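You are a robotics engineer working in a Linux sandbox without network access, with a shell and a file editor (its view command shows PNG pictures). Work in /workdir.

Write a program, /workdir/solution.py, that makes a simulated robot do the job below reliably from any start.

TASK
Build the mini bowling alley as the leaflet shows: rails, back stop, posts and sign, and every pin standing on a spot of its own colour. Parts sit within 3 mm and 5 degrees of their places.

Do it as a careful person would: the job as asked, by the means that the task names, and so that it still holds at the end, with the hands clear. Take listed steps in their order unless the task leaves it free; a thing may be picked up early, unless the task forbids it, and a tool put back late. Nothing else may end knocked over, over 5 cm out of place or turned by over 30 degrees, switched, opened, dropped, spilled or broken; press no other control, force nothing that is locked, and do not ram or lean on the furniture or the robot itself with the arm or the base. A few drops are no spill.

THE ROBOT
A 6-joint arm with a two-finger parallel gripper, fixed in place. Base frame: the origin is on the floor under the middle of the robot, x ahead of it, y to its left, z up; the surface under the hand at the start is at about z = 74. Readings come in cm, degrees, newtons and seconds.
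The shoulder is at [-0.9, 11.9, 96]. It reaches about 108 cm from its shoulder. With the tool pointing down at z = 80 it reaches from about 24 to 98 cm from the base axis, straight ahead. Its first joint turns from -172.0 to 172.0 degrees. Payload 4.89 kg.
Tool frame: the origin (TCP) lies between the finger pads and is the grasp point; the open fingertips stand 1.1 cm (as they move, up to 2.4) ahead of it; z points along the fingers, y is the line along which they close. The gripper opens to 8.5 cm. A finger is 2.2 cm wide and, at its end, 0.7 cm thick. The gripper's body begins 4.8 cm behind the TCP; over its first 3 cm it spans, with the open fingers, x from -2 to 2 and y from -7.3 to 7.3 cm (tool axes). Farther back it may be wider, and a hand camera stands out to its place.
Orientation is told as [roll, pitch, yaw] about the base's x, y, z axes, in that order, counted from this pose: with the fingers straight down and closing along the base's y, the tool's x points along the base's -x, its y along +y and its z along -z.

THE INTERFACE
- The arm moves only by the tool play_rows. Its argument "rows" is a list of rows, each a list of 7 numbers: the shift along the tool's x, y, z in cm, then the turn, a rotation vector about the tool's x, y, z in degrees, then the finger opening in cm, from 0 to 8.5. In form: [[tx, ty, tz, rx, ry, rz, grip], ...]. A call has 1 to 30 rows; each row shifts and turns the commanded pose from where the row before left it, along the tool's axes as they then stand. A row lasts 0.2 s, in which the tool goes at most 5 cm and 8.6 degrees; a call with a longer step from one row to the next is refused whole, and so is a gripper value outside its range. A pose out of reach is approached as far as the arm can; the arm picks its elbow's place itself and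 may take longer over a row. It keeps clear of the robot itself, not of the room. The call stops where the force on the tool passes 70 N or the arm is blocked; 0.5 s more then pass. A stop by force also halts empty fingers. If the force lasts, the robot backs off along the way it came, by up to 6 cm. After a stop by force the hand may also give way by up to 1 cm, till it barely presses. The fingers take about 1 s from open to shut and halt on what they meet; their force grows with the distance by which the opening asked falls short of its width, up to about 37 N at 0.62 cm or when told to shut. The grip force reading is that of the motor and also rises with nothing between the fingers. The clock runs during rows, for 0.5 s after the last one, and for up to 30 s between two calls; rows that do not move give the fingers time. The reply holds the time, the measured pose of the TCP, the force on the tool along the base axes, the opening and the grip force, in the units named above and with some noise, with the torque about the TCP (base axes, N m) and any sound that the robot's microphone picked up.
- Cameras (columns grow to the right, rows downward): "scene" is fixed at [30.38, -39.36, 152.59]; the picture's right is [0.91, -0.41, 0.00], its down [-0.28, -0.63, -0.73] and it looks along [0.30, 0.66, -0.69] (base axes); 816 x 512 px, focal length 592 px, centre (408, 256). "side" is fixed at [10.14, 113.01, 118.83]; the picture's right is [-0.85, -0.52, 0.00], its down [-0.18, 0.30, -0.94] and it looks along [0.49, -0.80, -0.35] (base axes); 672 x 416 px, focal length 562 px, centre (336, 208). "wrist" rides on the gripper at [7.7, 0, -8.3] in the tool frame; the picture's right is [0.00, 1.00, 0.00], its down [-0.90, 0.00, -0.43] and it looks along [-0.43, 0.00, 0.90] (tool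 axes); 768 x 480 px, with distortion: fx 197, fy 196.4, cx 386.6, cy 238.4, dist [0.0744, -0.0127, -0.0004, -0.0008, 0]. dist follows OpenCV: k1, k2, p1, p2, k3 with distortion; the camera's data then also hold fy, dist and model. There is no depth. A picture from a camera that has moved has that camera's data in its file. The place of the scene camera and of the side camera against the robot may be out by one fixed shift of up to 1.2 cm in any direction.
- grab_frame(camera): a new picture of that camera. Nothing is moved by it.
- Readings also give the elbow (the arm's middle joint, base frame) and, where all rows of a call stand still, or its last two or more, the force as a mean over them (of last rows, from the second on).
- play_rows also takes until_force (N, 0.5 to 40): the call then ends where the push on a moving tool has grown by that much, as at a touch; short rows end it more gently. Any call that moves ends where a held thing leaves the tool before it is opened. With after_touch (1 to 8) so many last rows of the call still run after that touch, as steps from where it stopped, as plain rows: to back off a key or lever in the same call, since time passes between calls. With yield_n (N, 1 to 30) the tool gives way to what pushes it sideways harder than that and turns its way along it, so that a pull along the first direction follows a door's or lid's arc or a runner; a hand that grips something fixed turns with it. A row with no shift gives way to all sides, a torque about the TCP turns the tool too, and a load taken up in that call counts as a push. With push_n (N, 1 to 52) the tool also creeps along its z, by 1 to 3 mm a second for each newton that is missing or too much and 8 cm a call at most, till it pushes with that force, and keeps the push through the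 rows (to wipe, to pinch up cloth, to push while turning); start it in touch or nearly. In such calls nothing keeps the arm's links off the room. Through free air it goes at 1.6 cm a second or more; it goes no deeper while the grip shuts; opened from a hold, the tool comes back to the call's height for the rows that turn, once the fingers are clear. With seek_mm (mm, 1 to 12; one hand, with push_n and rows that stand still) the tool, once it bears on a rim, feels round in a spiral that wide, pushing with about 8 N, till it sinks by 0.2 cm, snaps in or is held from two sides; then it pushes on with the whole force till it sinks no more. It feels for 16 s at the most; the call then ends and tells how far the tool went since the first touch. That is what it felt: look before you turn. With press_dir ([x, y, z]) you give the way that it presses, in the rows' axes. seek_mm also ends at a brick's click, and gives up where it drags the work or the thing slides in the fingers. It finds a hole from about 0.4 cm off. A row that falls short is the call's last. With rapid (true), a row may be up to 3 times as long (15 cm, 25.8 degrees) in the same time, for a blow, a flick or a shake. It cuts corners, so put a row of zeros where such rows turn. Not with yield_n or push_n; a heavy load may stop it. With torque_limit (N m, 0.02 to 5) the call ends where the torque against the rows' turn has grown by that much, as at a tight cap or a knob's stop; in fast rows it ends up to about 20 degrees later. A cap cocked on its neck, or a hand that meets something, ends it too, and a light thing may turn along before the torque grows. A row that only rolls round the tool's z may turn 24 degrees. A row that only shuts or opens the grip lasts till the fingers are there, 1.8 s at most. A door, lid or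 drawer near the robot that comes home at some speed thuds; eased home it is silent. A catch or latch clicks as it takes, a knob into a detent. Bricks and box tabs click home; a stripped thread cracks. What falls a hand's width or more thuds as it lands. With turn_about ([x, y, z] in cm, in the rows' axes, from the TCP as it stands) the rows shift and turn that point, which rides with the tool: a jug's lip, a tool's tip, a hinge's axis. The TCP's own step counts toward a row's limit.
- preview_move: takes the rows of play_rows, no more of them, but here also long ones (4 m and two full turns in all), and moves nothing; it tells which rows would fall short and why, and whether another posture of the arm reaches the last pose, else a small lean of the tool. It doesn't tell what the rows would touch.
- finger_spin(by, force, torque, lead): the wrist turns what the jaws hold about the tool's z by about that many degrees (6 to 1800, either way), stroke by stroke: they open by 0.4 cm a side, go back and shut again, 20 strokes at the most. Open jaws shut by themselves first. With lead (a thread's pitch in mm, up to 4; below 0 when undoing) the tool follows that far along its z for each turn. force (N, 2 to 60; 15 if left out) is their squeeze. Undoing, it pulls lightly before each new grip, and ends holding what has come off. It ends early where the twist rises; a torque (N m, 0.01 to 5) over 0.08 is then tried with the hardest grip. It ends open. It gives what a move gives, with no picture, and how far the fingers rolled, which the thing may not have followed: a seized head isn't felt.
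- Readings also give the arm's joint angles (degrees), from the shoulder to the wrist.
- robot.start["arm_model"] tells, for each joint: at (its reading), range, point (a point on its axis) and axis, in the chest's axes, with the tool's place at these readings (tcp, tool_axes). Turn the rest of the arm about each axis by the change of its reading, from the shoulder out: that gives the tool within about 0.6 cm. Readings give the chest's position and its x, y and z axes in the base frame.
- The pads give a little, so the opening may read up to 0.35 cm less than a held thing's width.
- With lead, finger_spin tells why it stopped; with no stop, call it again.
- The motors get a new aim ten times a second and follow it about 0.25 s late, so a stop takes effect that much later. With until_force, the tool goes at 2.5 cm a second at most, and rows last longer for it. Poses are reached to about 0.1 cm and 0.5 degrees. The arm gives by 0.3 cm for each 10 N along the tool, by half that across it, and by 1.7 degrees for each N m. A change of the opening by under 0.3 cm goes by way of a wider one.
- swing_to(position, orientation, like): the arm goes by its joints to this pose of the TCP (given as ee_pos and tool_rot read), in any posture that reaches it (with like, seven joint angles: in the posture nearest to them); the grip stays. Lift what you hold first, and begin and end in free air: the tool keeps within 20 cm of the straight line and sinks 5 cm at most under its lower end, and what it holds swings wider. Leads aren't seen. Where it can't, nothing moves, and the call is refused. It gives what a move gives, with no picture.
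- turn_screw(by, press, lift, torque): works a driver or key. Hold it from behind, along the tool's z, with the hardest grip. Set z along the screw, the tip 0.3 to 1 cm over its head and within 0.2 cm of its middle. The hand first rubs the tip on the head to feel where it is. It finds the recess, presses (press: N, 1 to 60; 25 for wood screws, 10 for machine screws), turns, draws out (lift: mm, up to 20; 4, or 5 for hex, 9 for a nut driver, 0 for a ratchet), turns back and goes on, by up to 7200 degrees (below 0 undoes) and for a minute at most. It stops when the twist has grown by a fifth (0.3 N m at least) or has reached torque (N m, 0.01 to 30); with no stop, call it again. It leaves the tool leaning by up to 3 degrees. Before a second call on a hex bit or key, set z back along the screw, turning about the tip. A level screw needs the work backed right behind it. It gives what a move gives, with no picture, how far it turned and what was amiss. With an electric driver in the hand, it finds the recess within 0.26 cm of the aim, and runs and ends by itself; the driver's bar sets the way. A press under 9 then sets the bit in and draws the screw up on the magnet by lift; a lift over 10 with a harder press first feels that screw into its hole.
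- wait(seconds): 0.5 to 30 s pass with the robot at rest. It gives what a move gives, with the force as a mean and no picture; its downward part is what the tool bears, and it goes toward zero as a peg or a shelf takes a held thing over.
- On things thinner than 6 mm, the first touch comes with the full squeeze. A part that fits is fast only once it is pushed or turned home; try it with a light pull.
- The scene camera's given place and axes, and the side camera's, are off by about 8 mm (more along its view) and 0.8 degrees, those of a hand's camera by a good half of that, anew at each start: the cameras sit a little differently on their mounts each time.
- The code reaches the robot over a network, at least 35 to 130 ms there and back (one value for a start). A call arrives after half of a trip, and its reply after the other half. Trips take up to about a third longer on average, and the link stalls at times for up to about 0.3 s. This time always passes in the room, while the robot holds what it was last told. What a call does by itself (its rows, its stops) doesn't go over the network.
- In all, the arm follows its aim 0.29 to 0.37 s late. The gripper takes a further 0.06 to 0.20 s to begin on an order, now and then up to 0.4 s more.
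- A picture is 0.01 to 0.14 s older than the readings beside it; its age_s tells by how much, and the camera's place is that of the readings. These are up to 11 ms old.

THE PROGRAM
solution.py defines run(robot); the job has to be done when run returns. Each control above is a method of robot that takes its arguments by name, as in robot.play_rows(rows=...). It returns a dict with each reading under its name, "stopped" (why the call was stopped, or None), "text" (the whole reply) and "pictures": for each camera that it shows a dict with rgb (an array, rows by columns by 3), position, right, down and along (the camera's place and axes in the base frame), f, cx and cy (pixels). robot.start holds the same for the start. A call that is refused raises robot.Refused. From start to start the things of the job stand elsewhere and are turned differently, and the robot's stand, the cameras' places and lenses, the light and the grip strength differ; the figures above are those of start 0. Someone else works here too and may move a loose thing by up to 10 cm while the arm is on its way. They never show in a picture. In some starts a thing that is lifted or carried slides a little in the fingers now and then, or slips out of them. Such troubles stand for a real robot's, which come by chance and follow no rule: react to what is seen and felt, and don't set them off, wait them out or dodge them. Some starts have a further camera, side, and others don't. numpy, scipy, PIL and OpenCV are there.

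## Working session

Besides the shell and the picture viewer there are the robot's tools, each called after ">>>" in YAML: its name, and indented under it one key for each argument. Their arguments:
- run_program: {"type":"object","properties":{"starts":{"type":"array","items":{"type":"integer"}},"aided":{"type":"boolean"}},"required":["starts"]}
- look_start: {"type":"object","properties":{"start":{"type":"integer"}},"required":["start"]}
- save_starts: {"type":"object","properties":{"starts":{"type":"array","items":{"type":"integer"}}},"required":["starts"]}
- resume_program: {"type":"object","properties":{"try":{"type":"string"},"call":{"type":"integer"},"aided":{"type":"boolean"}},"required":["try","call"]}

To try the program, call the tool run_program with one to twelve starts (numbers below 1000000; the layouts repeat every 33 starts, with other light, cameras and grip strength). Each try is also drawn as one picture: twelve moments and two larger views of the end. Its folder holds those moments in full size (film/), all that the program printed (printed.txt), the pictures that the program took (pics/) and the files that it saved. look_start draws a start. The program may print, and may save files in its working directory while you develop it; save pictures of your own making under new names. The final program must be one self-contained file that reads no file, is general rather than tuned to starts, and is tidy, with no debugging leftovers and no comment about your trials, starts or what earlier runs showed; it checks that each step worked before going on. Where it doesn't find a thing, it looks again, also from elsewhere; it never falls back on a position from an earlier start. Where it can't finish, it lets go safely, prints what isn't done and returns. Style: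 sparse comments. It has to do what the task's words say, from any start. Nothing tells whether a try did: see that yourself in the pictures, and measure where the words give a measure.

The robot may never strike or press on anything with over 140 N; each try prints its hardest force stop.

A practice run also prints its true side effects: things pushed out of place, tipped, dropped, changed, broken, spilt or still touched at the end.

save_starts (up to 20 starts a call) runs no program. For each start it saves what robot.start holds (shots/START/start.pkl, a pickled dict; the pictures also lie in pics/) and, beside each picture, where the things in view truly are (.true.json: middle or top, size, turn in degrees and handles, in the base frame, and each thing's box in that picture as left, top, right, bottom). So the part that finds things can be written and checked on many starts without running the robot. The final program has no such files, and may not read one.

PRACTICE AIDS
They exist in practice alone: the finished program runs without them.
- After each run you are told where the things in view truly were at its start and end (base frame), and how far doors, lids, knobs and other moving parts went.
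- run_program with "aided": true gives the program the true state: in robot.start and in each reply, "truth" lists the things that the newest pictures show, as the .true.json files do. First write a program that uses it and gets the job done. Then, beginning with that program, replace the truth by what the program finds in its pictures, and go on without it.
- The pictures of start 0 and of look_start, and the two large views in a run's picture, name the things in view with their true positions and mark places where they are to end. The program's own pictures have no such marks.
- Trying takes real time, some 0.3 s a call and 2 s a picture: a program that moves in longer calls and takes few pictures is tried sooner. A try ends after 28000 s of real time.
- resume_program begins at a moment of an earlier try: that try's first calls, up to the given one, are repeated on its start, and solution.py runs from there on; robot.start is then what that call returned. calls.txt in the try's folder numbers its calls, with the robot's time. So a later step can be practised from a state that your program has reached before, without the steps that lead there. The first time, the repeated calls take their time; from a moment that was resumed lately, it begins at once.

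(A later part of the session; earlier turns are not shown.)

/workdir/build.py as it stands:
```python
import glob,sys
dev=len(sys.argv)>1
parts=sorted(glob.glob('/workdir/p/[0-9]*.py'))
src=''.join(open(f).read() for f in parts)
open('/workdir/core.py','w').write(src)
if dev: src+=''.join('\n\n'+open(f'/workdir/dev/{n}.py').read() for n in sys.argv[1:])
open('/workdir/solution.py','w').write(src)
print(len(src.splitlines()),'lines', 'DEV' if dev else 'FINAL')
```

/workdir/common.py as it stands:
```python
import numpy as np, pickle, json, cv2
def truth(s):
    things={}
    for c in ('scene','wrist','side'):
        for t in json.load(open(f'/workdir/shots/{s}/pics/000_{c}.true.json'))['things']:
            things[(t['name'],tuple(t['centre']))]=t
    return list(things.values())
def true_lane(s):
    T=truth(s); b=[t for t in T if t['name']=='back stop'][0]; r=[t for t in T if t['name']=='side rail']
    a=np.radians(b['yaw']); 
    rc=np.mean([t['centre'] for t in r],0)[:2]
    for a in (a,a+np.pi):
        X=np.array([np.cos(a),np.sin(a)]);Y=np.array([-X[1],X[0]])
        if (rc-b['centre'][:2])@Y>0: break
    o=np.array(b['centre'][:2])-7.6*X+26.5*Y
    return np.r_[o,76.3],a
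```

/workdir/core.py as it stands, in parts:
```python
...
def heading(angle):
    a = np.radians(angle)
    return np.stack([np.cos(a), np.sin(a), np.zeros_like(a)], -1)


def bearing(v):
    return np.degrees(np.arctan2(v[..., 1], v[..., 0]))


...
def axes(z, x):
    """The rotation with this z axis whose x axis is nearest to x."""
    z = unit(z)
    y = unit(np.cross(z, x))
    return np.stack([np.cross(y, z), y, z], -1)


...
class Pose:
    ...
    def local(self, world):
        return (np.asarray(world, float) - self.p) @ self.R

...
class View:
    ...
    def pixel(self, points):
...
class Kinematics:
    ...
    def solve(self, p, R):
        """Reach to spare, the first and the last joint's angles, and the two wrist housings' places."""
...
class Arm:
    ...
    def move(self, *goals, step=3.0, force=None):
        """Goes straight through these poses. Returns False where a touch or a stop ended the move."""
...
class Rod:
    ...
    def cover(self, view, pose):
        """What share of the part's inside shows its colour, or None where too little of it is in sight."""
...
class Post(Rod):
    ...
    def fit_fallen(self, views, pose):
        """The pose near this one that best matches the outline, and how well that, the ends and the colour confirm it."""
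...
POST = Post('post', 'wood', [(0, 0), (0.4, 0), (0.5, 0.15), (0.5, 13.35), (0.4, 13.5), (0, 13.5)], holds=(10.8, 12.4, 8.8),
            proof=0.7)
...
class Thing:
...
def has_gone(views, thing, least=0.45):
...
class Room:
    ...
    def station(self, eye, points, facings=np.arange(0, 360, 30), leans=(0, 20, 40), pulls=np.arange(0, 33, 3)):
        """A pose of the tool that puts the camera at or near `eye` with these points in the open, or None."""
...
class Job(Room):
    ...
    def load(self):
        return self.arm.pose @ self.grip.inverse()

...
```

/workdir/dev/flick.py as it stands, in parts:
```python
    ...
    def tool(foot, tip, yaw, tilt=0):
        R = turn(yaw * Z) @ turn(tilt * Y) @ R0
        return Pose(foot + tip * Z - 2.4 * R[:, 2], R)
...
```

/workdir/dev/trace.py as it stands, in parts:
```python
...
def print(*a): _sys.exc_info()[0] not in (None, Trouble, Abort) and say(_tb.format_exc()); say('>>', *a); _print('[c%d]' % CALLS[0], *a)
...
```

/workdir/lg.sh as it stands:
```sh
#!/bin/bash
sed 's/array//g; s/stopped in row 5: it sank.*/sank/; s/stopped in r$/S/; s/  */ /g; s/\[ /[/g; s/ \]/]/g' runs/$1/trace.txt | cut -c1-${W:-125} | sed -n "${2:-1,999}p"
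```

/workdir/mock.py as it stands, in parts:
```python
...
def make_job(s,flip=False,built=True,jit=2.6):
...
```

>>> run_program:
  starts: [71,73,82]
  aided: true

```text
start 71: the program ran to its end; ended at 1445 s after 906 calls; force stops 0; side effects: none; picture: runs/037_start71/film.png
truly, at the start (base frame, cm): side rail middle [55.0, -60.7, 78.2], turned -135.0 degrees; side rail middle [58.0, -63.6, 78.2], turned -135.0 degrees; back stop middle [31.5, -74.6, 79.3], turned -45.0 degrees; dowel post middle [19.4, -79.5, 81.6], turned -135.0 degrees; dowel post middle [23.7, -83.8, 81.6], turned -135.0 degrees; strike sign middle [11.1, -87.7, 76.7], turned 162.0 degrees; red bottle pin middle [56.7, -24.5, 79.1], turned 7.0 degrees; yellow bottle pin middle [78.1, -42.9, 79.1], turned 36.0 degrees; yellow bottle pin middle [78.7, -14.8, 75.5], turned -42.0 degrees; green bottle pin middle [59.1, -2.8, 78.2], turned -170.0 degrees; green bottle pin middle [77.1, -29.3, 79.1], turned 41.0 degrees; green bottle pin middle [84.9, -33.1, 79.1], turned -165.0 degrees; blue bottle pin middle [60.9, -20.2, 79.1], turned -49.0 degrees; blue bottle pin middle [65.5, -23.5, 79.1], turned 115.0 degrees; blue bottle pin middle [73.3, -26.5, 79.1], turned -29.0 degrees; blue bottle pin middle [88.6, -24.2, 78.2], turned 78.0 degrees
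truly, at the end (base frame, cm): side rail middle [38.3, -43.2, 78.4], turned -135.0 degrees; side rail middle [52.2, -56.9, 78.4], turned -135.0 degrees; back stop middle [32.9, -62.5, 80.4], turned -45.0 degrees; dowel post middle [19.4, -79.6, 81.6], turned -135.0 degrees; dowel post middle [-2.2, -60.3, 74.5], turned 172.0 degrees; strike sign middle [11.1, -87.7, 76.7], turned 162.0 degrees; red bottle pin middle [56.7, -24.5, 79.1], turned 7.0 degrees; yellow bottle pin middle [39.3, -52.8, 80.5], turned 3.0 degrees; yellow bottle pin middle [69.6, -31.3, 76.4], turned -107.0 degrees; green bottle pin middle [41.5, -60.4, 80.5], turned 6.0 degrees; green bottle pin middle [38.4, -57.0, 80.5], turned 116.0 degrees; green bottle pin middle [35.1, -53.9, 80.5], turned -135.0 degrees; blue bottle pin middle [33.9, -58.3, 80.5], turned 11.0 degrees; blue bottle pin middle [30.9, -55.0, 80.5], turned 115.0 degrees; blue bottle pin middle [37.1, -61.4, 80.5], turned -45.0 degrees; blue bottle pin middle [40.4, -64.4, 80.5], turned 64.0 degrees
[c159] post: a move was stopped: test drop
[c225] post: it does not show where it was
[c291] post: it does not show where it was
[c357] post: it does not show where it was
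[c423] post: it does not show where it was
[c489] post: it does not show where it was
[c555] post: it does not show where it was
[c621] post: it does not show where it was
[c687] post: it does not show where it was
[c700] pin: a move was stopped: test drop
[c760] pin: a move was stopped: test drop
[c820] pin: a move was stopped: test drop
[c838] pin: a move was stopped: stopped in row 1: the held thing left the tool; the commanded pose is now the measured one
[c872] pin: a move was stopped: stopped in row 1: the held thing left the tool; the commanded pose is now the measured one
[c904] pin: a move was stopped: test drop
[c904] ABORT troubles
[c904] errors r0.18 r0.39 b0.23 p20.63 p18.73 s32.14 b0.23 b0.06 b0.11 b0.33 g0.08 g0.23 g0.14 y0.11 y4.56 r30.11

start 73: the program ran to its end; ended at 1542 s after 1045 calls; force stops 0; side effects: none; picture: runs/037_start73/film.png
truly, at the start (base frame, cm): side rail middle [71.8, 26.0, 78.2], turned -90.0 degrees; side rail middle [76.0, 26.0, 78.2], turned -90.0 degrees; back stop middle [65.0, -0.5, 79.3], turned 0.0 degrees; dowel post middle [60.0, -12.5, 81.6], turned -90.0 degrees; dowel post middle [66.0, -12.5, 81.6], turned -90.0 degrees; strike sign middle [57.9, -6.0, 77.6], turned 25.0 degrees; red bottle pin middle [53.2, 59.9, 79.1], turned -47.0 degrees; yellow bottle pin middle [74.4, 64.0, 79.1], turned -74.0 degrees; yellow bottle pin middle [55.8, 65.5, 79.1], turned -90.0 degrees; green bottle pin middle [47.5, 66.7, 79.1], turned 175.0 degrees; green bottle pin middle [89.2, 57.7, 78.2], turned -118.0 degrees; green bottle pin middle [73.6, 48.3, 79.1], turned 2.0 degrees; blue bottle pin middle [53.8, 50.9, 79.1], turned 169.0 degrees; blue bottle pin middle [40.7, 58.2, 75.5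], turned 88.0 degrees; blue bottle pin middle [73.3, 57.3, 79.1], turned -9.0 degrees; blue bottle pin middle [47.4, 73.1, 78.2], turned -137.0 degrees
truly, at the end (base frame, cm): side rail middle [47.7, 26.9, 78.4], turned -90.0 degrees; side rail middle [67.3, 26.7, 78.4], turned -90.0 degrees; back stop middle [57.5, 9.3, 80.4], turned -1.0 degrees; dowel post middle [64.3, 6.0, 83.0], turned -90.0 degrees; dowel post middle [50.3, 6.0, 83.0], turned 114.0 degrees; strike sign middle [57.3, 6.0, 88.5], turned 0.0 degrees; red bottle pin middle [53.2, 59.9, 79.1], turned -47.0 degrees; yellow bottle pin middle [74.4, 64.0, 79.1], turned -74.0 degrees; yellow bottle pin middle [55.8, 65.5, 79.1], turned -90.0 degrees; green bottle pin middle [57.4, 36.9, 80.5], turned -168.0 degrees; green bottle pin middle [93.9, 56.3, 75.5], turned -99.0 degrees; green bottle pin middle [57.4, 17.0, 80.5], turned 75.0 degrees; blue bottle pin middle [61.9, 41.9, 80.5], turned 51.0 degrees; blue bottle pin middle [52.9, 42.0, 80.5], turned -90.0 degrees; blue bottle pin middle [49.9, 20.0, 77.8], turned 16.0 degrees; blue bottle pin middle [50.6, 13.7, 80.5], turned 117.0 degrees
[c90] rail: a move was stopped: stopped in row 7: the held thing left the tool; the commanded pose is now the measured one
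[c205] post: a move was stopped: test drop
[c292] post: a move was stopped: test drop
[c373] sign: a move was stopped: stopped in row 7: the held thing left the tool; the commanded pose is now the measured one
[c431] sign: the hand met something on its way in
[c513] pin: a move was stopped: test drop
[c530] pin: a move was stopped: stopped in row 6: the held thing left the tool; the commanded pose is now the measured one
[c648] pin: a move was stopped: test drop
[c691] pin: a move was stopped: stopped in row 6: the held thing left the tool; the commanded pose is now the measured one
[c724] pin: a move was stopped: test drop
[c734] pin: no room for the hand
[c792] pin: not found
[c850] pin: not found
[c910] pin: not found
[c1043] pin: the hand met something on its way in
[c1043] ABORT troubles
[c1043] errors r0.24/4 r0.16/4 b0.20 p0.06 p0.07 s0.07 b0.61 b4.52 b9.00 b13.50 g4.56 g0.08 g4.44 y44.65 y44.81 r35.40

start 82: the program ran to its end; ended at 1054 s after 645 calls; force stops 0; side effects: none; picture: runs/037_start82/film.png
truly, at the start (base frame, cm): side rail middle [71.8, 16.0, 78.2], turned -90.0 degrees; side rail middle [76.0, 16.0, 78.2], turned -90.0 degrees; back stop middle [65.0, -10.5, 79.3], turned 0.0 degrees; dowel post middle [60.0, -22.5, 81.6], turned -90.0 degrees; dowel post middle [66.0, -22.5, 81.6], turned -90.0 degrees; strike sign middle [57.6, -15.9, 77.6], turned 5.0 degrees; red bottle pin middle [48.4, 56.2, 79.1], turned -21.0 degrees; yellow bottle pin middle [55.8, 49.2, 79.1], turned 99.0 degrees; yellow bottle pin middle [57.5, 67.2, 78.2], turned -44.0 degrees; green bottle pin middle [47.6, 50.9, 79.1], turned -110.0 degrees; green bottle pin middle [76.7, 58.7, 79.1], turned 55.0 degrees; green bottle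 pin middle [69.3, 45.2, 79.1], turned 50.0 degrees; blue bottle pin middle [48.0, 43.8, 79.1], turned -10.0 degrees; blue bottle pin middle [60.0, 43.8, 79.1], turned 78.0 degrees; blue bottle pin middle [92.0, 50.1, 78.2], turned -56.0 degrees; blue bottle pin middle [64.3, 64.1, 78.2], turned 126.0 degrees
truly, at the end (base frame, cm): side rail middle [67.2, 16.8, 78.4], turned -90.0 degrees; side rail middle [47.6, 16.8, 78.4], turned -90.0 degrees; back stop middle [57.4, -0.8, 80.4], turned 0.0 degrees; dowel post middle [64.4, -4.0, 83.0], turned -90.0 degrees; dowel post middle [50.4, -4.0, 83.0], turned -87.0 degrees; strike sign middle [57.4, -4.0, 88.5], turned 0.0 degrees; red bottle pin middle [57.3, 14.6, 80.5], turned 10.0 degrees; yellow bottle pin middle [55.1, 10.8, 80.5], turned 99.0 degrees; yellow bottle pin middle [59.7, 10.9, 80.5], turned -107.0 degrees; green bottle pin middle [57.4, 6.9, 80.5], turned -155.0 degrees; green bottle pin middle [61.8, 7.0, 80.5], turned -129.0 degrees; green bottle pin middle [52.9, 7.0, 80.5], turned 110.0 degrees; blue bottle pin middle [50.6, 3.1, 80.5], turned -25.0 degrees; blue bottle pin middle [55.0, 3.1, 80.5], turned 47.0 degrees; blue bottle pin middle [64.2, 3.0, 80.5], turned 135.0 degrees; blue bottle pin middle [59.8, 3.0, 80.5], turned 126.0 degrees
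[c150] post: a move was stopped: test drop
[c214] post: a move was stopped: test drop
[c319] pin: a move was stopped: test drop
[c383] pin: a move was stopped: test drop
[c524] pin: a move was stopped: test drop
[c572] pin: a move was stopped: test drop
[c643] The bowling alley is built.
[c643] errors r0.08 r0.06 b0.05 p0.02 p0.02 s0.02 b0.05 b0.15 b0.20 b0.14 g0.02 g0.12 g0.10 y0.12 y0.07 r0.23
```

```bash
cd /workdir; W=170 ./lg.sh 037_start71 | grep -v "lower short\|^\S* \S* \S* load" | sed -n 18,110p
```

```text
[385 c152 p61] take post [8.5 -38.31 -1.52] tilt 0/0 s -0.0 open 2.8 e[-0.02 0. -0.02] t0.2/0
[399 c158 p62] DROP post [-2.33 -25.46 18.89]
[402 c159 p62] >> post: a move was stopped: test drop
[402 c159 p62] let_go
[543 c209 p86] stock bl bl bl bl gr gr gr ye yeL re ra* ra* ba* si po poL
[543 c209 p86] loose [('ye', [-1.0, 49.6, -0.8], 'e[0.03 0.03 0.08] t90.7/90'), ('po', [-26.4, -39.9, -1.7], 'e[-0.05 0.06 0.16] t91.0/90')] racks 15
[576 c215 p89] post e[-0.02 0.1 -0.07] t0.1/0
[588 c225 p94] >> post: it does not show where it was
[588 c225 p94] let_go
[703 c275 p118] stock bl bl bl bl gr gr gr ye yeL re ra* ra* ba* si po poL
[703 c275 p118] loose [('ye', [-1.0, 49.6, -0.8], 'e[0.03 0.03 0.08] t90.7/90'), ('po', [-26.4, -39.9, -1.8], 'e[-0.02 0.04 0.09] t90.0/90')] racks 16
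[733 c281 p121] post e[-0.01 0.11 -0.06] t0.2/0
[746 c291 p126] >> post: it does not show where it was
[746 c291 p126] let_go
[874 c341 p150] stock bl bl bl bl gr gr gr ye yeL re ra* ra* ba* si po poL
[874 c341 p150] loose [('ye', [-1.0, 49.6, -0.8], 'e[0.03 0.03 0.08] t90.7/90'), ('po', [-26.4, -39.7, -1.7], 'e[0.06 0.06 0.12] t90.3/90')] racks 14
[910 c347 p153] post e[-0.01 0.09 -0.09] t0.1/0
[923 c357 p158] >> post: it does not show where it was
[923 c357 p158] let_go
[1058 c407 p182] stock bl bl bl bl gr gr gr ye yeL re ra* ra* ba* si po poL
[1058 c407 p182] loose [('ye', [-1.0, 49.6, -0.8], 'e[0.03 0.03 0.08] t90.7/90'), ('po', [-26.4, -39.9, -1.8], 'e[0.01 0.04 0.08] t89.6/90')] racks 14
[1092 c413 p185] post e[-0.04 0.09 -0.03] t0.1/0
[1106 c423 p190] >> post: it does not show where it was
[1106 c423 p190] let_go
[1233 c473 p214] stock bl bl bl bl gr gr gr ye yeL re ra* ra* ba* si po poL
[1233 c473 p214] loose [('ye', [-1.0, 49.6, -0.8], 'e[0.03 0.03 0.08] t90.7/90'), ('po', [-26.5, -39.8, -1.8], 'e[-0.04 0.04 0.01] t90.3/90')] racks 16
[1268 c479 p217] post e[-0.02 0.08 -0.03] t0.2/0
[1281 c489 p222] >> post: it does not show where it was
[1281 c489 p222] let_go
[1413 c539 p246] stock bl bl bl bl gr gr gr ye yeL re ra* ra* ba* si po poL
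[1413 c539 p246] loose [('ye', [-1.0, 49.6, -0.8], 'e[0.03 0.03 0.08] t90.7/90'), ('po', [-26.5, -39.7, -1.8], 'e[-0.05 0.07 0.09] t89.4/90')] racks 15
[1449 c545 p249] post e[-0.04 0.09 -0.06] t0.1/0
[1463 c555 p254] >> post: it does not show where it was
[1463 c555 p254] let_go
[1595 c605 p278] stock bl bl bl bl gr gr gr ye yeL re ra* ra* ba* si po poL
[1595 c605 p278] loose [('ye', [-1.0, 49.6, -0.8], 'e[0.03 0.03 0.08] t90.7/90'), ('po', [-26.4, -39.9, -1.8], 'e[0. 0.03 0.05] t89.8/90')] racks 18
[1631 c611 p281] post e[-0. 0.11 -0.1] t0.1/0
[1645 c621 p286] >> post: it does not show where it was
[1645 c621 p286] let_go
[1764 c671 p310] stock bl bl bl bl gr gr gr ye yeL re ra* ra* ba* si po poL
[1764 c671 p310] loose [('ye', [-1.0, 49.6, -0.8], 'e[0.03 0.03 0.08] t90.7/90'), ('po', [-26.5, -39.7, -1.8], 'e[-0.01 0.06 0.08] t89.7/90')] racks 16
[1800 c677 p313] post e[-0.02 0.08 -0.08] t0.1/0
[1814 c687 p318] >> post: it does not show where it was
[1814 c687 p318] let_go
[1826 c693 p320] take blue pin [12.64 49.68 -2.35] tilt 0/0 s 0.0 open 3.6 e[0.07 -0.02 0.05] t0.0/0
[1839 c699 p321] DROP blue pin [5.56 27.05 22.74]
[1840 c700 p321] >> pin: a move was stopped: test drop
[1840 c700 p321] let_go
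[1856 c710 p325] pins b(-4.26,33.92) b(-9.95,33.04) b(3.45,37.30) g(16.20,40.78) g(8.09,38.03) g(-23.39,44.02) y(18.35,29.06) yL(-0.83,45.19) r(-9.85,27.07) b(6.26,28.88)
[1860 c712 p326] take blue pin [-4.19 33.95 -1.45] tilt 0/0 s 0.0 open 3.6 e[0.05 0.1 0.05] t0.0/0
[1891 c725 p329] take blue pin [-9.91 33.08 -1.45] tilt 0/0 s 0.0 open 3.6 e[-0.01 0.06 0.05] t0.0/0
[1922 c738 p332] take blue pin [3.47 37.32 -1.39] tilt 0/0 s -0.0 open 3.6 e[0.1 0.03 0.11] t0.4/0
[1954 c753 p335] take blue pin [6.29 28.91 -1.45] tilt 0/0 s 0.0 open 3.6 e[0.08 0.04 0.05] t0.0/0
[1966 c759 p336] DROP blue pin [6.5 -1.14 17.44]
[1967 c760 p336] >> pin: a move was stopped: test drop
[1967 c760 p336] let_go
[1984 c770 p340] pins b*(0.08,0.10) b*(0.01,-0.15) b*(-0.01,-0.08) g(16.20,40.78) g(8.09,38.03) g(-23.39,44.02) y(18.35,29.06) yL(-0.83,45.19) r(-9.85,27.07) b(6.34,6.57)
[1990 c772 p341] take blue pin [6.31 6.59 -0.01] tilt 0/1 s 0.0 open 3.6 e[-0.02 0.04 0.08] t0.6/0
[2016 c785 p344] take green pin [16.22 40.78 -1.45] tilt 0/0 s 0.0 open 3.6 e[0. 0.01 0.05] t0.0/0
[2052 c800 p347] take green pin [8.11 37.99 -1.45] tilt 0/0 s 0.0 open 3.6 e[0.1 0.01 0.05] t0.0/0
[2083 c813 p350] take green pin [-23.36 44.02 -2.4] tilt 0/0 s 0.0 open 3.6 e[0.06 -0.08 -0.] t0.2/0
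[2092 c819 p351] DROP green pin [-23.56 44.07 16.72]
[2094 c820 p351] >> pin: a move was stopped: test drop
[2094 c820 p351] let_go
[2108 c830 p355] lane moved [0.08 -0.19 0.] -0.39
[2109 c830 p355] pins b*(0.08,0.10) b*(0.01,-0.15) b*(-0.01,-0.08) g*(0.04,-0.06) g*(0.10,-0.06) y(18.07,29.37) yL(-1.22,45.36) r(-10.12,27.18) b*(-0.00,0.11) gL(-23.04,4
[2116 c832 p356] take green pin [-23.06 45.18 -0.84] tilt 54/36 s -1.4 open 3.6 e[0.01 0.01 0.01] t90.0/90
[2127 c838 p357] >> pin: a move was stopped: stopped in row 1: the held thing left the tool; the commanded pose is now the measured one
[2127 c838 p357] let_go
[2145 c848 p361] pins b*(0.08,0.10) b*(0.01,-0.15) b*(-0.01,-0.08) g*(0.04,-0.06) g*(0.10,-0.06) y(18.07,29.37) yL(-1.26,45.35) r(-10.12,27.18) b*(-0.00,0.11) gL(-15.31,3
[2150 c850 p362] take green pin [-15.31 39.71 -0.9] tilt 55/35 s -1.4 open 3.6 e[0.03 0. -0.04] t89.8/90
[2193 c866 p366] take yellow pin [18.09 29.42 -1.39] tilt 0/0 s -0.0 open 3.6 e[0.05 0.07 0.1] t0.3/0
[2204 c872 p367] >> pin: a move was stopped: stopped in row 1: the held thing left the tool; the commanded pose is now the measured one
[2204 c872 p367] let_go
[2222 c882 p371] pins b*(0.08,0.10) b*(0.01,-0.15) b*(-0.01,-0.08) g*(0.04,-0.06) g*(0.10,-0.06) yL(-1.26,45.35) r(-10.12,27.18) b*(-0.00,0.11) g*(0.11,0.13) y(18.00,29.4
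[2227 c884 p372] take yellow pin [17.96 29.45 -1.45] tilt 0/0 s 0.0 open 3.6 e[0.01 0.04 0.05] t0.0/0
[2254 c897 p375] take yellow pin [-1.21 45.33 -0.77] tilt 45/47 s 1.7 open 2.4 e[0.02 0. 0.06] t90.1/90
[2264 c903 p376] DROP yellow pin [-0.6 34.87 10.18]
[2265 c904 p376] >> pin: a move was stopped: test drop
[2265 c904 p376] let_go
[2265 c904 p376] >> ABORT troubles
[2267 c904 p376] >> errors r0.18 r0.39 b0.23 p20.63 p18.73 s32.14 b0.23 b0.06 b0.11 b0.33 g0.08 g0.23 g0.14 y0.11 y4.56 r30.11
[2267 c904 p376] end
```

View /workdir/runs/037_start71/film.png

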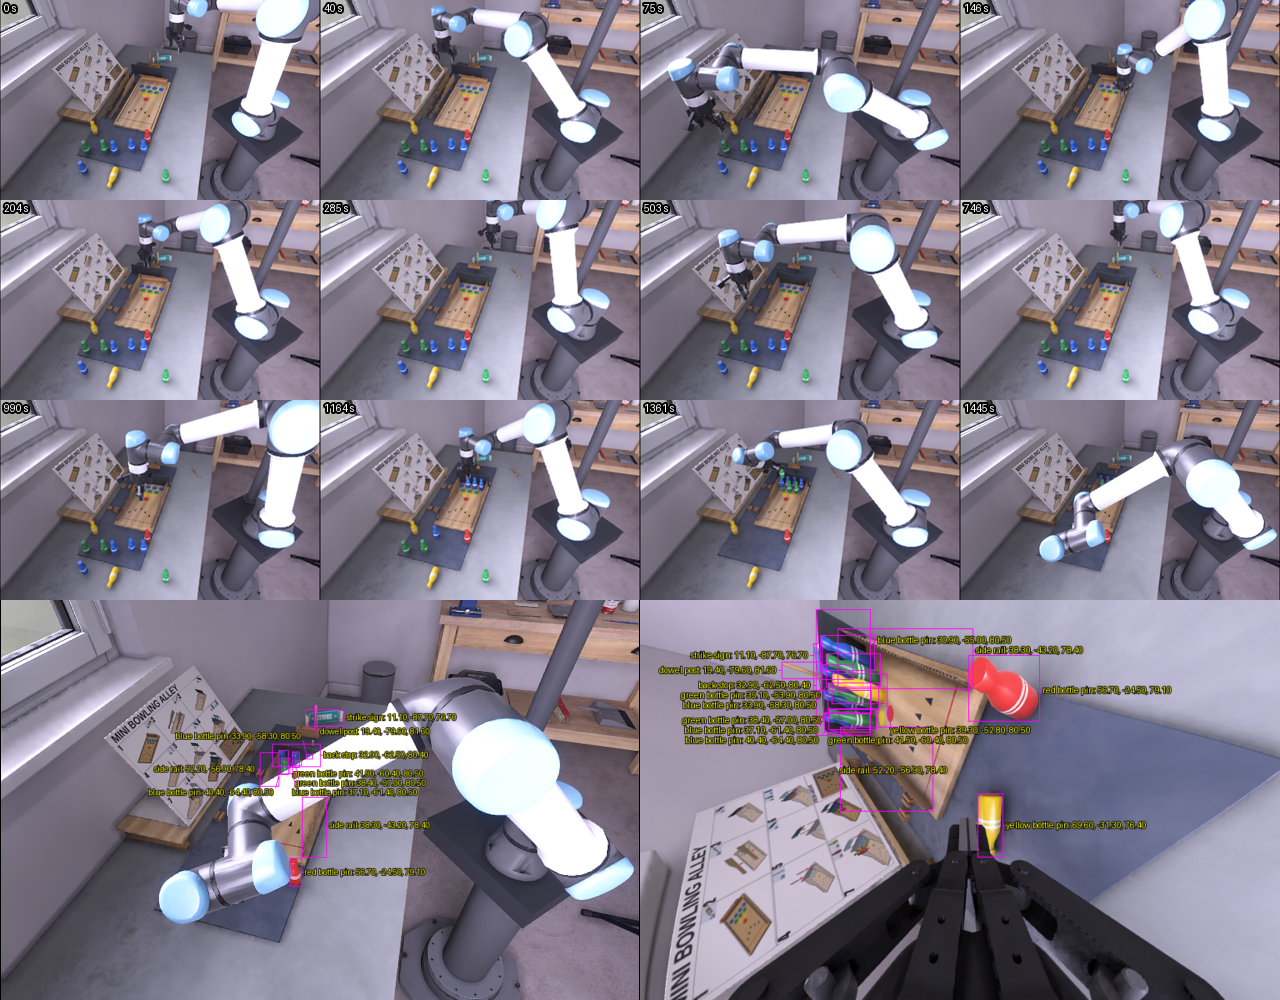

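```bash
cd /workdir && cat off.py dev/log.py && cat > t91.py <<'E'
from off import *
import core
V,lane=load('037_start71')[:2]
vs=V[89:94]
print([ (v.tag, lane.local(v.pose.p).round(0).tolist()) for v in vs])
d=heading(172+90); c=np.array([-2.2,-60.3,74.5])
for d in (heading(172.),heading(262.)):
  p=Pose(c-6.75*d,axes(d,Z))
  q,s=POST.fit_fallen(vs,p); print(s,[POST.cover(v,q) for v in vs],has_gone(vs,Thing(POST,q)))
ims=[]
for v in vs:
    u=v.pixel(c).astype(int); im=np.pad(v.rgb,((100,100),(100,100),(0,0)))[u[1]:u[1]+200,u[0]:u[0]+200]; ims.append(im)
cv2.imwrite('v/a.png',np.hstack(ims)[...,::-1].astype(np.uint8))
E
python t91.py
```

```text
from core import *
from common import *
import time,glob
np.set_printoptions(suppress=True,precision=2,linewidth=220)
def mkview(e,mount):
    pic=dict(e['pic']); pic['rgb']=cv2.imdecode(pic['rgb'],1)
    class R:
        def grab_frame(s,camera): return {'pictures':{'wrist':pic}}
    a=Arm.__new__(Arm); a.robot=R(); a.pose=Pose(*e['tool']); a.opening=e['opening']; a.mount=mount
    v=a.picture(); v.tag=e['tag']; v.truth=e['truth']; v.opening=e['opening']; return v
def load(run,tags=None,idx=None):
    d=pickle.load(open(f'/workdir/runs/{run}/log.pkl','rb')); m=Pose(*d['mount'])
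    V=[]
    for i,e in enumerate(d['views']):
        if (tags is None or any(e['tag'].startswith(t) for t in tags)) and (idx is None or i in idx): V.append(mkview(e,m)); V[-1].index=i
    return V,Pose(*d['lane']),m
def bgr(v): return np.ascontiguousarray(v.rgb[...,::-1].astype(np.uint8))
S13=[2,4,8,9,13,20,25,28]
_D={}
def raw(run):
    if run not in _D: _D[run]=pickle.load(open(f'/workdir/runs/{run}/log.pkl','rb'))
    return _D[run]
def get(run,i):
    d=raw(run); e=d['views'][i]; v=mkview(e,Pose(*d['mount'])); v.index=i; v.e=e
    v.guess=Pose(*e['pose']) if 'pose' in e else None
    return v
def tagged(run,tag,kind=''):
    return [i for i,e in enumerate(raw(run)['views']) if e['tag']==tag and kind in e.get('kind','')]
def mosaic(ims,cols=2,name='v/a.png'):
    ims=list(ims)+[np.zeros_like(ims[0])]*(-len(ims)%cols)
    cv2.imwrite('/workdir/'+name,np.vstack([np.hstack(ims[i:i+cols]) for i in range(0,len(ims),cols)]))
def dots(im,v,pts,col=(0,0,255),K=1,o=(0,0)):
    for a in v.pixel(np.reshape(pts,(-1,3))): cv2.circle(im,(int(round((a[0]-o[0]+.5)*K-.5)),int(round((a[1]-o[1]+.5)*K-.5))),1,col,-1)
    return im
def crop(v,x,y,w,h,K): return cv2.resize(bgr(v)[y:y+h,x:x+w],None,fx=K,fy=K,interpolation=cv2.INTER_CUBIC)
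import pickle as _pickle, time as _time
np.set_printoptions(suppress=True, precision=2, linewidth=220)
LOG = []
_picture = Arm.picture
def _logged_picture(self):
    grab = self.robot.grab_frame
    box = {}
    class Proxy:
        def grab_frame(s, camera):
            box['rep'] = grab(camera=camera); return box['rep']
    robot, self.robot = self.robot, Proxy()
    try: view = _picture(self)
    finally: self.robot = robot
    pic = dict(box['rep']['pictures']['wrist']); pic['rgb'] = cv2.imencode('.png', pic['rgb'])[1]
    LOG.append(dict(pic=pic, tool=(self.pose.p, self.pose.R), opening=self.opening, mount=(self.mount.p, self.mount.R), truth=box['rep'].get('truth'), tag=TAG[0]))
    view.index = len(LOG) - 1
    return view
TAG = ['']
Arm.picture = _logged_picture
def dump(**extra): _pickle.dump(dict(views=LOG, **extra), open('log.pkl', 'wb'))
[('look_at_post', [-16.0, -42.0, 22.0]), ('look_at_post', [-17.0, -40.0, 22.0]), ('look_at_post', [-17.0, -40.0, 22.0]), ('look_at_post', [-17.0, -40.0, 22.0]), ('look_at_post', [-17.0, -40.0, 22.0])]
0.0 [np.float64(0.1388888888888889), np.float64(0.16666666666666666), np.float64(0.16666666666666666), np.float64(0.1388888888888889), np.float64(0.16666666666666666)] True
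0.0 [np.float64(0.9761904761904762), np.float64(1.0), np.float64(1.0), np.float64(1.0), np.float64(1.0)] False
```

```bash
cd /workdir && W=230 ./lg.sh 037_start73 | grep -v "lower short\|^\S* \S* \S* load" | sed -n '/c373/,$p' | cut -d' ' -f2-
```

```text
c373 p155] >> sign: a move was stopped: stopped in row 7: the held thing left the tool; the commanded pose is now the measured one
c373 p155] let_go
c423 p179] stock bl bl bl blL gr gr gr ye ye re ra* ra* ba* po* po* si
c423 p179] loose [('bl', [-16.9, 32.3, -0.8], 'e[-0.04 0.09 0.1] t90.5/90')] racks 10
c427 p181] panel sign True [0.48 -31.99 -1.38] yaw 25.1 e[-0.02 -0.02 0.12] t0.0/0 dyaw 0.1
c427 p181] take sign [0.48 -31.99 -1.38] tilt 0/0 s 0.0 open 2.0 e[-0.02 -0.02 0.12] t0.0/0 dyaw 0.1
c431 p181] >> sign: the hand met something on its way in
c431 p181] let_go
c481 p205] stock bl bl bl blL gr gr gr ye ye re ra* ra* ba* po* po* si
c481 p205] loose [('bl', [-16.9, 32.3, -0.8], 'e[-0.04 0.09 0.1] t90.5/90')] racks 9
c485 p207] panel sign True [0.5 -32. -1.43] yaw 25.1 e[-0.01 -0.04 0.08] t0.2/0 dyaw 0.1
c485 p207] take sign [0.5 -32. -1.43] tilt 0/0 s 0.0 open 2.0 e[-0.01 -0.04 0.08] t0.2/0 dyaw 0.1
c503 p212] panel sign True [-0.06 -20. 9.53] yaw -0.0 e[-0.05 -0.03 0.13] t0.2/0 dyaw -0.0
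c507 p214] take blue pin [15.95 31.42 -1.45] tilt 0/0 s 0.0 open 3.6 e[0.03 0.09 0.05] t0.0/0
c512 p215] DROP blue pin [15.95 31.37 12.51]
c513 p215] >> pin: a move was stopped: test drop
c513 p215] let_go
c523 p219] pins b(-10.13,47.17) b(-3.61,25.00) bL(-12.48,32.18) g(16.19,22.34) g(-9.98,40.78) g(31.95,31.79) y(-1.57,39.56) y(17.04,38.14) r(-4.17,33.96) b(15.89,31.31)
c525 p220] take blue pin [-3.61 25. -1.45] tilt 0/0 s 0.0 open 3.6 e[-0.02 0.06 0.05] t0.0/0
c530 p221] >> pin: a move was stopped: stopped in row 6: the held thing left the tool; the commanded pose is now the measured one
c530 p221] let_go
c540 p225] pins b(-10.13,47.17) bL(-12.47,32.14) g(16.19,22.34) g(-9.98,40.78) g(31.95,31.79) y(-1.56,39.56) y(17.04,38.14) r(-4.18,34.03) b(15.89,31.31)
c588 p249] stock bl blL gr gr gr ye ye re ra* ra* ba* po* po* si* bl
c588 p249] loose [('bl', [-16.9, 32.3, -0.8], 'e[-0.03 0.05 0.02] t90.7/90')] racks 11
c590 p250] take blue pin [-10.04 47.21 -2.43] tilt 0/1 s -0.0 open 3.6 e[-0.02 0.08 -0.03] t0.5/0
c603 p253] take blue pin [15.91 31.3 -1.45] tilt 0/0 s 0.0 open 3.6 e[-0. 0.07 0.05] t0.0/0
c617 p256] take blue pin [-12.46 32.15 -0.82] tilt 45/46 s 1.3 open 3.6 e[-0.02 0.05 -0.] t90.4/90
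c639 p263] pins b*(0.02,0.10) b*(0.07,0.09) g(16.26,22.27) g(-9.98,40.78) g(31.95,31.79) y(-1.56,39.56) y(17.04,38.14) r(-4.18,34.03) b*(-0.03,-0.06)
c641 p264] take green pin [16.27 22.35 -1.48] tilt 0/0 s 0.0 open 3.6 e[0.05 0.05 0.02] t0.4/0
c647 p265] DROP green pin [16.23 22.42 17.49]
c648 p265] >> pin: a move was stopped: test drop
c648 p265] let_go
c658 p269] pins b*(0.02,0.10) b*(0.07,0.09) g(-9.98,40.78) g(31.95,31.79) y(-1.56,39.56) y(17.00,38.10) r(-4.18,34.03) b*(-0.03,-0.06) b(-3.69,24.88) g(16.26,22.34)
c660 p270] take blue pin [-3.67 24.92 -1.45] tilt 0/0 s 0.0 open 3.6 e[0.02 0.09 0.05] t0.0/0
c673 p273] take green pin [-9.96 40.73 -1.52] tilt 0/1 s 0.0 open 3.6 e[-0.03 0. -0.02] t0.5/0
c686 p276] take green pin [16.29 22.38 -1.45] tilt 0/0 s 0.0 open 3.6 e[-0.02 0.05 0.05] t0.0/0
c691 p277] >> pin: a move was stopped: stopped in row 6: the held thing left the tool; the commanded pose is now the measured one
c691 p277] let_go
c701 p281] pins b*(0.02,0.10) b*(0.07,0.09) g*(-0.03,0.10) g(31.95,31.79) y(-1.56,39.56) y(17.01,38.12) r(-4.18,34.03) b*(-0.03,-0.06) b*(-0.02,-0.01) g(16.37,22.47)
c703 p282] take green pin [16.37 22.48 -1.45] tilt 0/0 s 0.0 open 3.6 e[-0.04 0.05 0.05] t0.0/0
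c717 p285] take green pin [31.88 31.77 -2.44] tilt 45/45 s -0.9 open 3.6 e[0.07 0.03 -0.04] t0.2/0
c723 p286] DROP green pin [29.61 29.5 22.64]
c724 p286] >> pin: a move was stopped: test drop
c724 p286] let_go
c734 p290] pins b*(0.02,0.10) b*(0.07,0.09) g*(-0.03,0.10) y(-1.56,39.56) y(16.97,38.10) r(-4.18,34.03) b*(-0.03,-0.06) b*(-0.02,-0.01) g*(0.02,0.01) gL(32.39,30.95)
c734 p290] >> pin: no room for the hand
c734 p290] let_go
c744 p294] pins b*(0.02,0.10) b*(0.07,0.09) g*(-0.03,0.10) y(-1.56,39.56) y(16.97,38.10) r(-4.18,34.03) b*(-0.03,-0.06) b*(-0.02,-0.01) g*(0.02,0.01)
c792 p318] stock bl* bl* gr* ye ye re ra* ra* ba* po* po* si* bl* bl* gr*
c792 p318] loose [] racks 11
c792 p318] >> pin: not found
c792 p318] let_go
c802 p322] pins b*(-0.02,0.12) b*(0.05,0.06) g*(-0.03,0.08) y(-1.56,39.56) y(16.97,38.10) r(-4.18,34.03) b*(-0.05,-0.02) b*(-0.02,-0.07) g*(0.05,-0.05)
c850 p346] stock bl* bl* gr* ye ye re ra* ra* ba* po* po* si* bl* bl* gr*
c850 p346] loose [] racks 12
c850 p346] >> pin: not found
c850 p346] let_go
c862 p350] lane moved [0.03 -0.18 0.] -0.00
c862 p350] pins b*(-0.01,0.13) b*(0.04,0.04) g*(-0.04,0.07) y(-1.63,39.71) y(16.94,38.28) r(-4.21,34.21) b*(-0.04,-0.02) b*(-0.04,-0.07) g*(0.06,-0.03)
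c910 p374] lane moved [-0.01 0.15 0.] 0.19
c910 p374] stock bl* bl* gr* ye ye re ra* ra* ba* po* po* si* bl* bl* gr*
c910 p374] loose [] racks 12
c910 p374] >> pin: not found
c910 p374] let_go
c920 p378] pins y(-1.49,39.56) y(17.08,38.07) r(-4.09,34.07)
c968 p402] lane moved [-0.04 0.06 0.] -0.09
c968 p402] stock ye ye re ra* ra* ba* po* po* si* bl gr gr grL
c968 p402] loose [('gr', [36.8, 30.2, -0.8], 'e[0.02 0.02 0.01] t91.0/90')] racks 13
c970 p403] take blue pin [6.72 -12.95 0.] tilt 0/0 s 0.0 open 3.6 e[0.02 0.07 0.1] t0.0/0
c997 p409] lane moved [-0.02 -0.04 0.] -0.22
c997 p409] pins y(-1.64,39.53) y(16.94,38.14) r(-4.21,34.03) g*(0.02,0.09) gL(32.31,31.06) b(-4.31,-12.36) b(-2.78,-9.60) bL(-5.97,-9.97) g(-4.04,-6.48)
c999 p410] take green pin [-4.09 -6.49 0.] tilt 0/0 s 0.0 open 3.6 e[-0.04 0.08 0.1] t0.0/0
c1012 p413] take blue pin [-2.86 -9.58 0.] tilt 0/0 s 0.0 open 3.6 e[-0.03 0.09 0.1] t0.0/0
c1025 p416] take blue pin [-4.32 -12.36 0.] tilt 0/0 s 0.0 open 3.6 e[0.01 0.01 0.1] t0.0/0
c1039 p419] take blue pin [-5.9 -10.28 1.44] tilt 45/45 s 1.2 open 3.6 e[0.2 -0.27 0.04] t89.3/90
c1043 p419] >> pin: the hand met something on its way in
c1043 p419] let_go
c1043 p419] >> ABORT troubles
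c1043 p419] >> errors r0.24/4 r0.16/4 b0.20 p0.06 p0.07 s0.07 b0.61 b4.52 b9.00 b13.50 g4.56 g0.08 g4.44 y44.65 y44.81 r35.40
c1043 p419] end
```

```bash
cd /workdir && sed -n '214,226p' runs/037_start71/calls.txt | cut -c1-400; ls runs/037_start71/ | head; sed -n '427,433p' runs/037_start73/calls.txt | cut -c1-300
```

```text
214 362.3 s play_rows
215 362.4 s grab_frame
216 365.0 s play_rows
217 365.1 s grab_frame
218 366.2 s play_rows
219 366.2 s grab_frame
220 367.4 s play_rows
221 367.5 s grab_frame
222 368.5 s play_rows
223 368.6 s grab_frame
224 369.7 s play_rows
225 369.8 s grab_frame
226 371.0 s play_rows
calls.txt
film
film.png
log.pkl
pics
printed.txt
solution.py
trace.txt
427 602.3 s grab_frame
428 608.6 s play_rows
429 611.4 s play_rows
430 612.3 s play_rows
431 613.8 s play_rows
432 614.9 s play_rows
433 617.4 s play_rows
```

```bash
cd /workdir && cat > t91.py <<'E'
from mock import *
import core
V,lane,m=load('037_start71',idx=range(86,94))
for v in V: print(v.tool.p.round(1), (v.tool.z).round(2), v.tool.x.round(2), v.pose.p.round(1))
j=make_job(5); j.arm.mount=m; j.arm.grip=2.8
c=np.array([-2.2,-60.3,74.5]); j.arm.aim=V[2].tool
first=bearing(j.arm.aim.p-c)
for i in range(5):
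    t=j.station(c+10*heading(first+72*i)+24*Z,c); print(t and (t.p.round(1), t.x.round(2), (t@m).p.round(1), j.kin.solve(t.p,t.R)[:3]))
# lowest x ever reached
import glob
xs=[]
for r in glob.glob('runs/03[3-7]*/log.pkl'):
    d=pickle.load(open(r,'rb')); P=np.array([e['tool'][0] for e in d['views']]); print(r,P.min(0).round(1),P.max(0).round(1))
E
python t91.py
```

```text
[ 18.8 -72.5  96.6] [ 0.  0. -1.] [1. 0. 0.] [ 26.4 -72.3 105. ]
[  6.3 -83.7  97.2] [-0.  0. -1.] [0.5  0.86 0.  ] [  9.9 -77.  105.5]
[ 15.2 -85.7  97.2] [-0.  0. -1.] [ 0.87 -0.5  -0.01] [ 21.9 -89.3 105.5]
[ -3.3 -65.2  90.3] [ 0.  0. -1.] [ 0.87 -0.5   0.  ] [  3.4 -68.7  98.7]
[ -2.5 -62.9  90.3] [ 0.  0. -1.] [ 0.87 -0.5   0.  ] [  4.2 -66.4  98.7]
[ -2.5 -62.9  90.3] [ 0.  0. -1.] [ 0.87 -0.5   0.  ] [  4.2 -66.4  98.7]
[ -2.5 -62.9  90.3] [ 0.  0. -1.] [ 0.87 -0.5   0.  ] [  4.2 -66.4  98.7]
[ -2.5 -62.9  90.3] [ 0.  0. -1.] [ 0.87 -0.5   0.  ] [  4.2 -66.4  98.7]
(array([ -3.2, -65. ,  90.1]), array([ 0.87, -0.5 ,  0.  ]), array([  3.5, -68.5,  98.5]), (np.float64(23.413856271212723), np.float64(-109.86860759491108), np.float64(100.13064545661831)))
(array([  0.7, -53.9,  90.1]), array([ 0.87, -0.5 ,  0.  ]), array([  7.4, -57.5,  98.5]), (np.float64(23.29377151319334), np.float64(-109.93629270144362), np.float64(100.06296035008575)))
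(array([ -8.6, -46.8,  90.1]), array([ 0.87, -0.5 ,  0.  ]), array([ -1.9, -50.3,  98.5]), (np.float64(18.408018737051854), np.float64(-123.24076346731994), np.float64(86.75848958420943)))
(array([-11.9, -49.4,  90.1]), array([-0., -1.,  0.]), array([-11.6, -57. ,  98.5]), (np.float64(21.71493112741949), np.float64(-124.70827692867337), np.float64(145.29097612285602)))
(array([-15. , -64.7,  90.1]), array([ 0.87, -0.5 ,  0.  ]), array([ -8.3, -68.2,  98.5]), (np.float64(21.140161650733127), np.float64(-119.3465899384923), np.float64(90.65266311303708)))
runs/037_start82/log.pkl [ 34.6 -39.7  77.3] [91.2 67.2 97.8]
runs/036_start40/log.pkl [ 27.1 -29.6  76.9] [88.3 81.7 98.4]
runs/034_start43/log.pkl [ 27.5 -72.6  78.6] [79.5 40.7 98.3]
runs/034_start30/log.pkl [ 36.4 -39.8  77.8] [84.4 76.6 98.9]
runs/037_start71/log.pkl [ -7.6 -95.5  76.9] [88.7  4.  98.3]
runs/036_start38/log.pkl [ -9.7 -94.8  77.5] [88.9  1.8 99.5]
runs/037_start73/log.pkl [ 26.5 -29.5  76.8] [88.4 86.  99. ]
runs/036_start49/log.pkl [ 30.3 -39.7  76.8] [91.4 79.6 98.6]
runs/033_start59/log.pkl [53.2  7.5 80.2] [72.7 30.9 90.3]
runs/034_start29/log.pkl [ 27.6 -25.1  78.6] [81.9 91.  97.6]
```

```bash
cd /workdir && cat > dev/prev.py <<'E'
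def run(robot):
    arm = Arm(robot)
    R = axes(-Z, [0.87, -0.5, 0])
    arm.move(Pose([45, -10, 108], axes(-Z, X * -1)), step=4.5)
    arm.move(Pose([25, -60, 108], R), step=4.5)
    arm.move(Pose([-3.2, -65, 100], R), step=4.5)
    arm.move(Pose([-3.2, -65, 90.1], R), step=4.5)
    print(arm.pose.p)
    for goal in ([0.7, -53.9, 90.1], [-8.6, -46.8, 90.1], [-15, -64.7, 90.1], [10, -50, 90.1], [0.7, -53.9, 100], [0.7, -53.9, 80]):
        d = arm.aim.local(np.array(goal, float))
        r = robot.preview_move(rows=[[*map(float, d), 0, 0, 0, 2.8]])
        print(goal, r['text'][:400])
    d = arm.aim.local(np.array([0.7, -53.9, 90.1])) / 4
    r = robot.play_rows(rows=[[*map(float, d), 0, 0, 0, 2.8]] * 4)
    print(r['text'][:900]); print(r['stopped'])
E
python build.py prev
```

```text
2159 lines DEV
```

>>> run_program:
  starts: [71]
  aided: true

```text
start 71: the program ran to its end; ended at 17 s after 12 calls; force stops 0; side effects: none; picture: runs/038_start71/film.png
truly, at the start (base frame, cm): side rail middle [55.0, -60.7, 78.2], turned -135.0 degrees; side rail middle [58.0, -63.6, 78.2], turned -135.0 degrees; back stop middle [31.5, -74.6, 79.3], turned -45.0 degrees; dowel post middle [19.4, -79.5, 81.6], turned -135.0 degrees; dowel post middle [23.7, -83.8, 81.6], turned -135.0 degrees; strike sign middle [11.1, -87.7, 76.7], turned 162.0 degrees; red bottle pin middle [56.7, -24.5, 79.1], turned 7.0 degrees; yellow bottle pin middle [78.1, -42.9, 79.1], turned 36.0 degrees; yellow bottle pin middle [78.7, -14.8, 75.5], turned -42.0 degrees; green bottle pin middle [59.1, -2.8, 78.2], turned -170.0 degrees; green bottle pin middle [77.1, -29.3, 79.1], turned 41.0 degrees; green bottle pin middle [84.9, -33.1, 79.1], turned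 -165.0 degrees; blue bottle pin middle [60.9, -20.2, 79.1], turned -49.0 degrees; blue bottle pin middle [65.5, -23.5, 79.1], turned 115.0 degrees; blue bottle pin middle [73.3, -26.5, 79.1], turned -29.0 degrees; blue bottle pin middle [88.6, -24.2, 78.2], turned 78.0 degrees
truly, at the end (base frame, cm): side rail middle [55.0, -60.7, 78.2], turned -135.0 degrees; side rail middle [58.0, -63.6, 78.2], turned -135.0 degrees; back stop middle [31.5, -74.6, 79.3], turned -45.0 degrees; dowel post middle [19.4, -79.5, 81.6], turned -135.0 degrees; dowel post middle [23.7, -83.8, 81.6], turned -135.0 degrees; strike sign middle [11.1, -87.7, 76.7], turned 162.0 degrees; red bottle pin middle [56.7, -24.5, 79.1], turned 7.0 degrees; yellow bottle pin middle [78.1, -42.9, 79.1], turned 36.0 degrees; yellow bottle pin middle [78.7, -14.8, 75.5], turned -42.0 degrees; green bottle pin middle [59.1, -2.8, 78.2], turned -170.0 degrees; green bottle pin middle [77.1, -29.3, 79.1], turned 41.0 degrees; green bottle pin middle [84.9, -33.1, 79.1], turned -165.0 degrees; blue bottle pin middle [60.9, -20.2, 79.1], turned -49.0 degrees; blue bottle pin middle [65.5, -23.5, 79.1], turned 115.0 degrees; blue bottle pin middle [73.3, -26.5, 79.1], turned -29.0 degrees; blue bottle pin middle [88.6, -24.2, 78.2], turned 78.0 degrees
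[ -3.14 -65.09  90.05]
[0.7, -53.9, 90.1] would fall short: row 1 (row 1: the arm would meet the robot's body; short by 9.6 cm and 0.0 degrees; another posture of the arm reaches the last pose)
[-8.6, -46.8, 90.1] would fall short: row 1 (row 1: the arm would meet the robot's body; short by 18.0 cm and 0.0 degrees; no clear posture reaches the last pose from here; it does with the tool turned by [26.0, -15.0, 0.0] degrees about the base axes)
[-15, -64.7, 90.1] would fall short: row 1 (row 1: the arm would meet the robot's body; short by 10.5 cm and 0.0 degrees; another posture of the arm reaches the last pose)
[10, -50, 90.1] every row is in reach
[0.7, -53.9, 100] would fall short: row 1 (row 1: the arm would meet the robot's body; short by 13.4 cm and 0.0 degrees; another posture of the arm reaches the last pose)
[0.7, -53.9, 80] would fall short: row 1 (row 1: the arm would meet the robot's body; short by 9.9 cm and 0.0 degrees; no clear posture reaches the last pose from here; it does with the tool turned by [-4.0, 14.0, 0.0] degrees about the base axes)
time: 17.2
ee_pos: [-2.38, -63.04, 90.07]
tool_rot: [0.1, 0.4, 150.0]
ft_force: [-0.9, -0.1, 0.1]
wrist_torque: [0.01, -0.02, 0.01]
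opening: 2.83
gripper_force: 0.1
joint angles: [-109.9, 25.6, 0.0, 95.2, 121.0, 89.7, 100.1]
elbow: [0.71, -17.54, 134.37]
out of reach, approached as far as the arm can: row 1 (row 1: the arm would meet the robot's body; short by 0.7 cm and 0.0 degrees)
joints allow a turn about the tool's z of: [70.0, -270.0]
chest position: [-0.01, -0.0, 95.98]
chest axes: [[1.0, 0.0, 0.0], [0.0, 1.0, 0.0], [0.0, 0.0, 1.0]]
None
```

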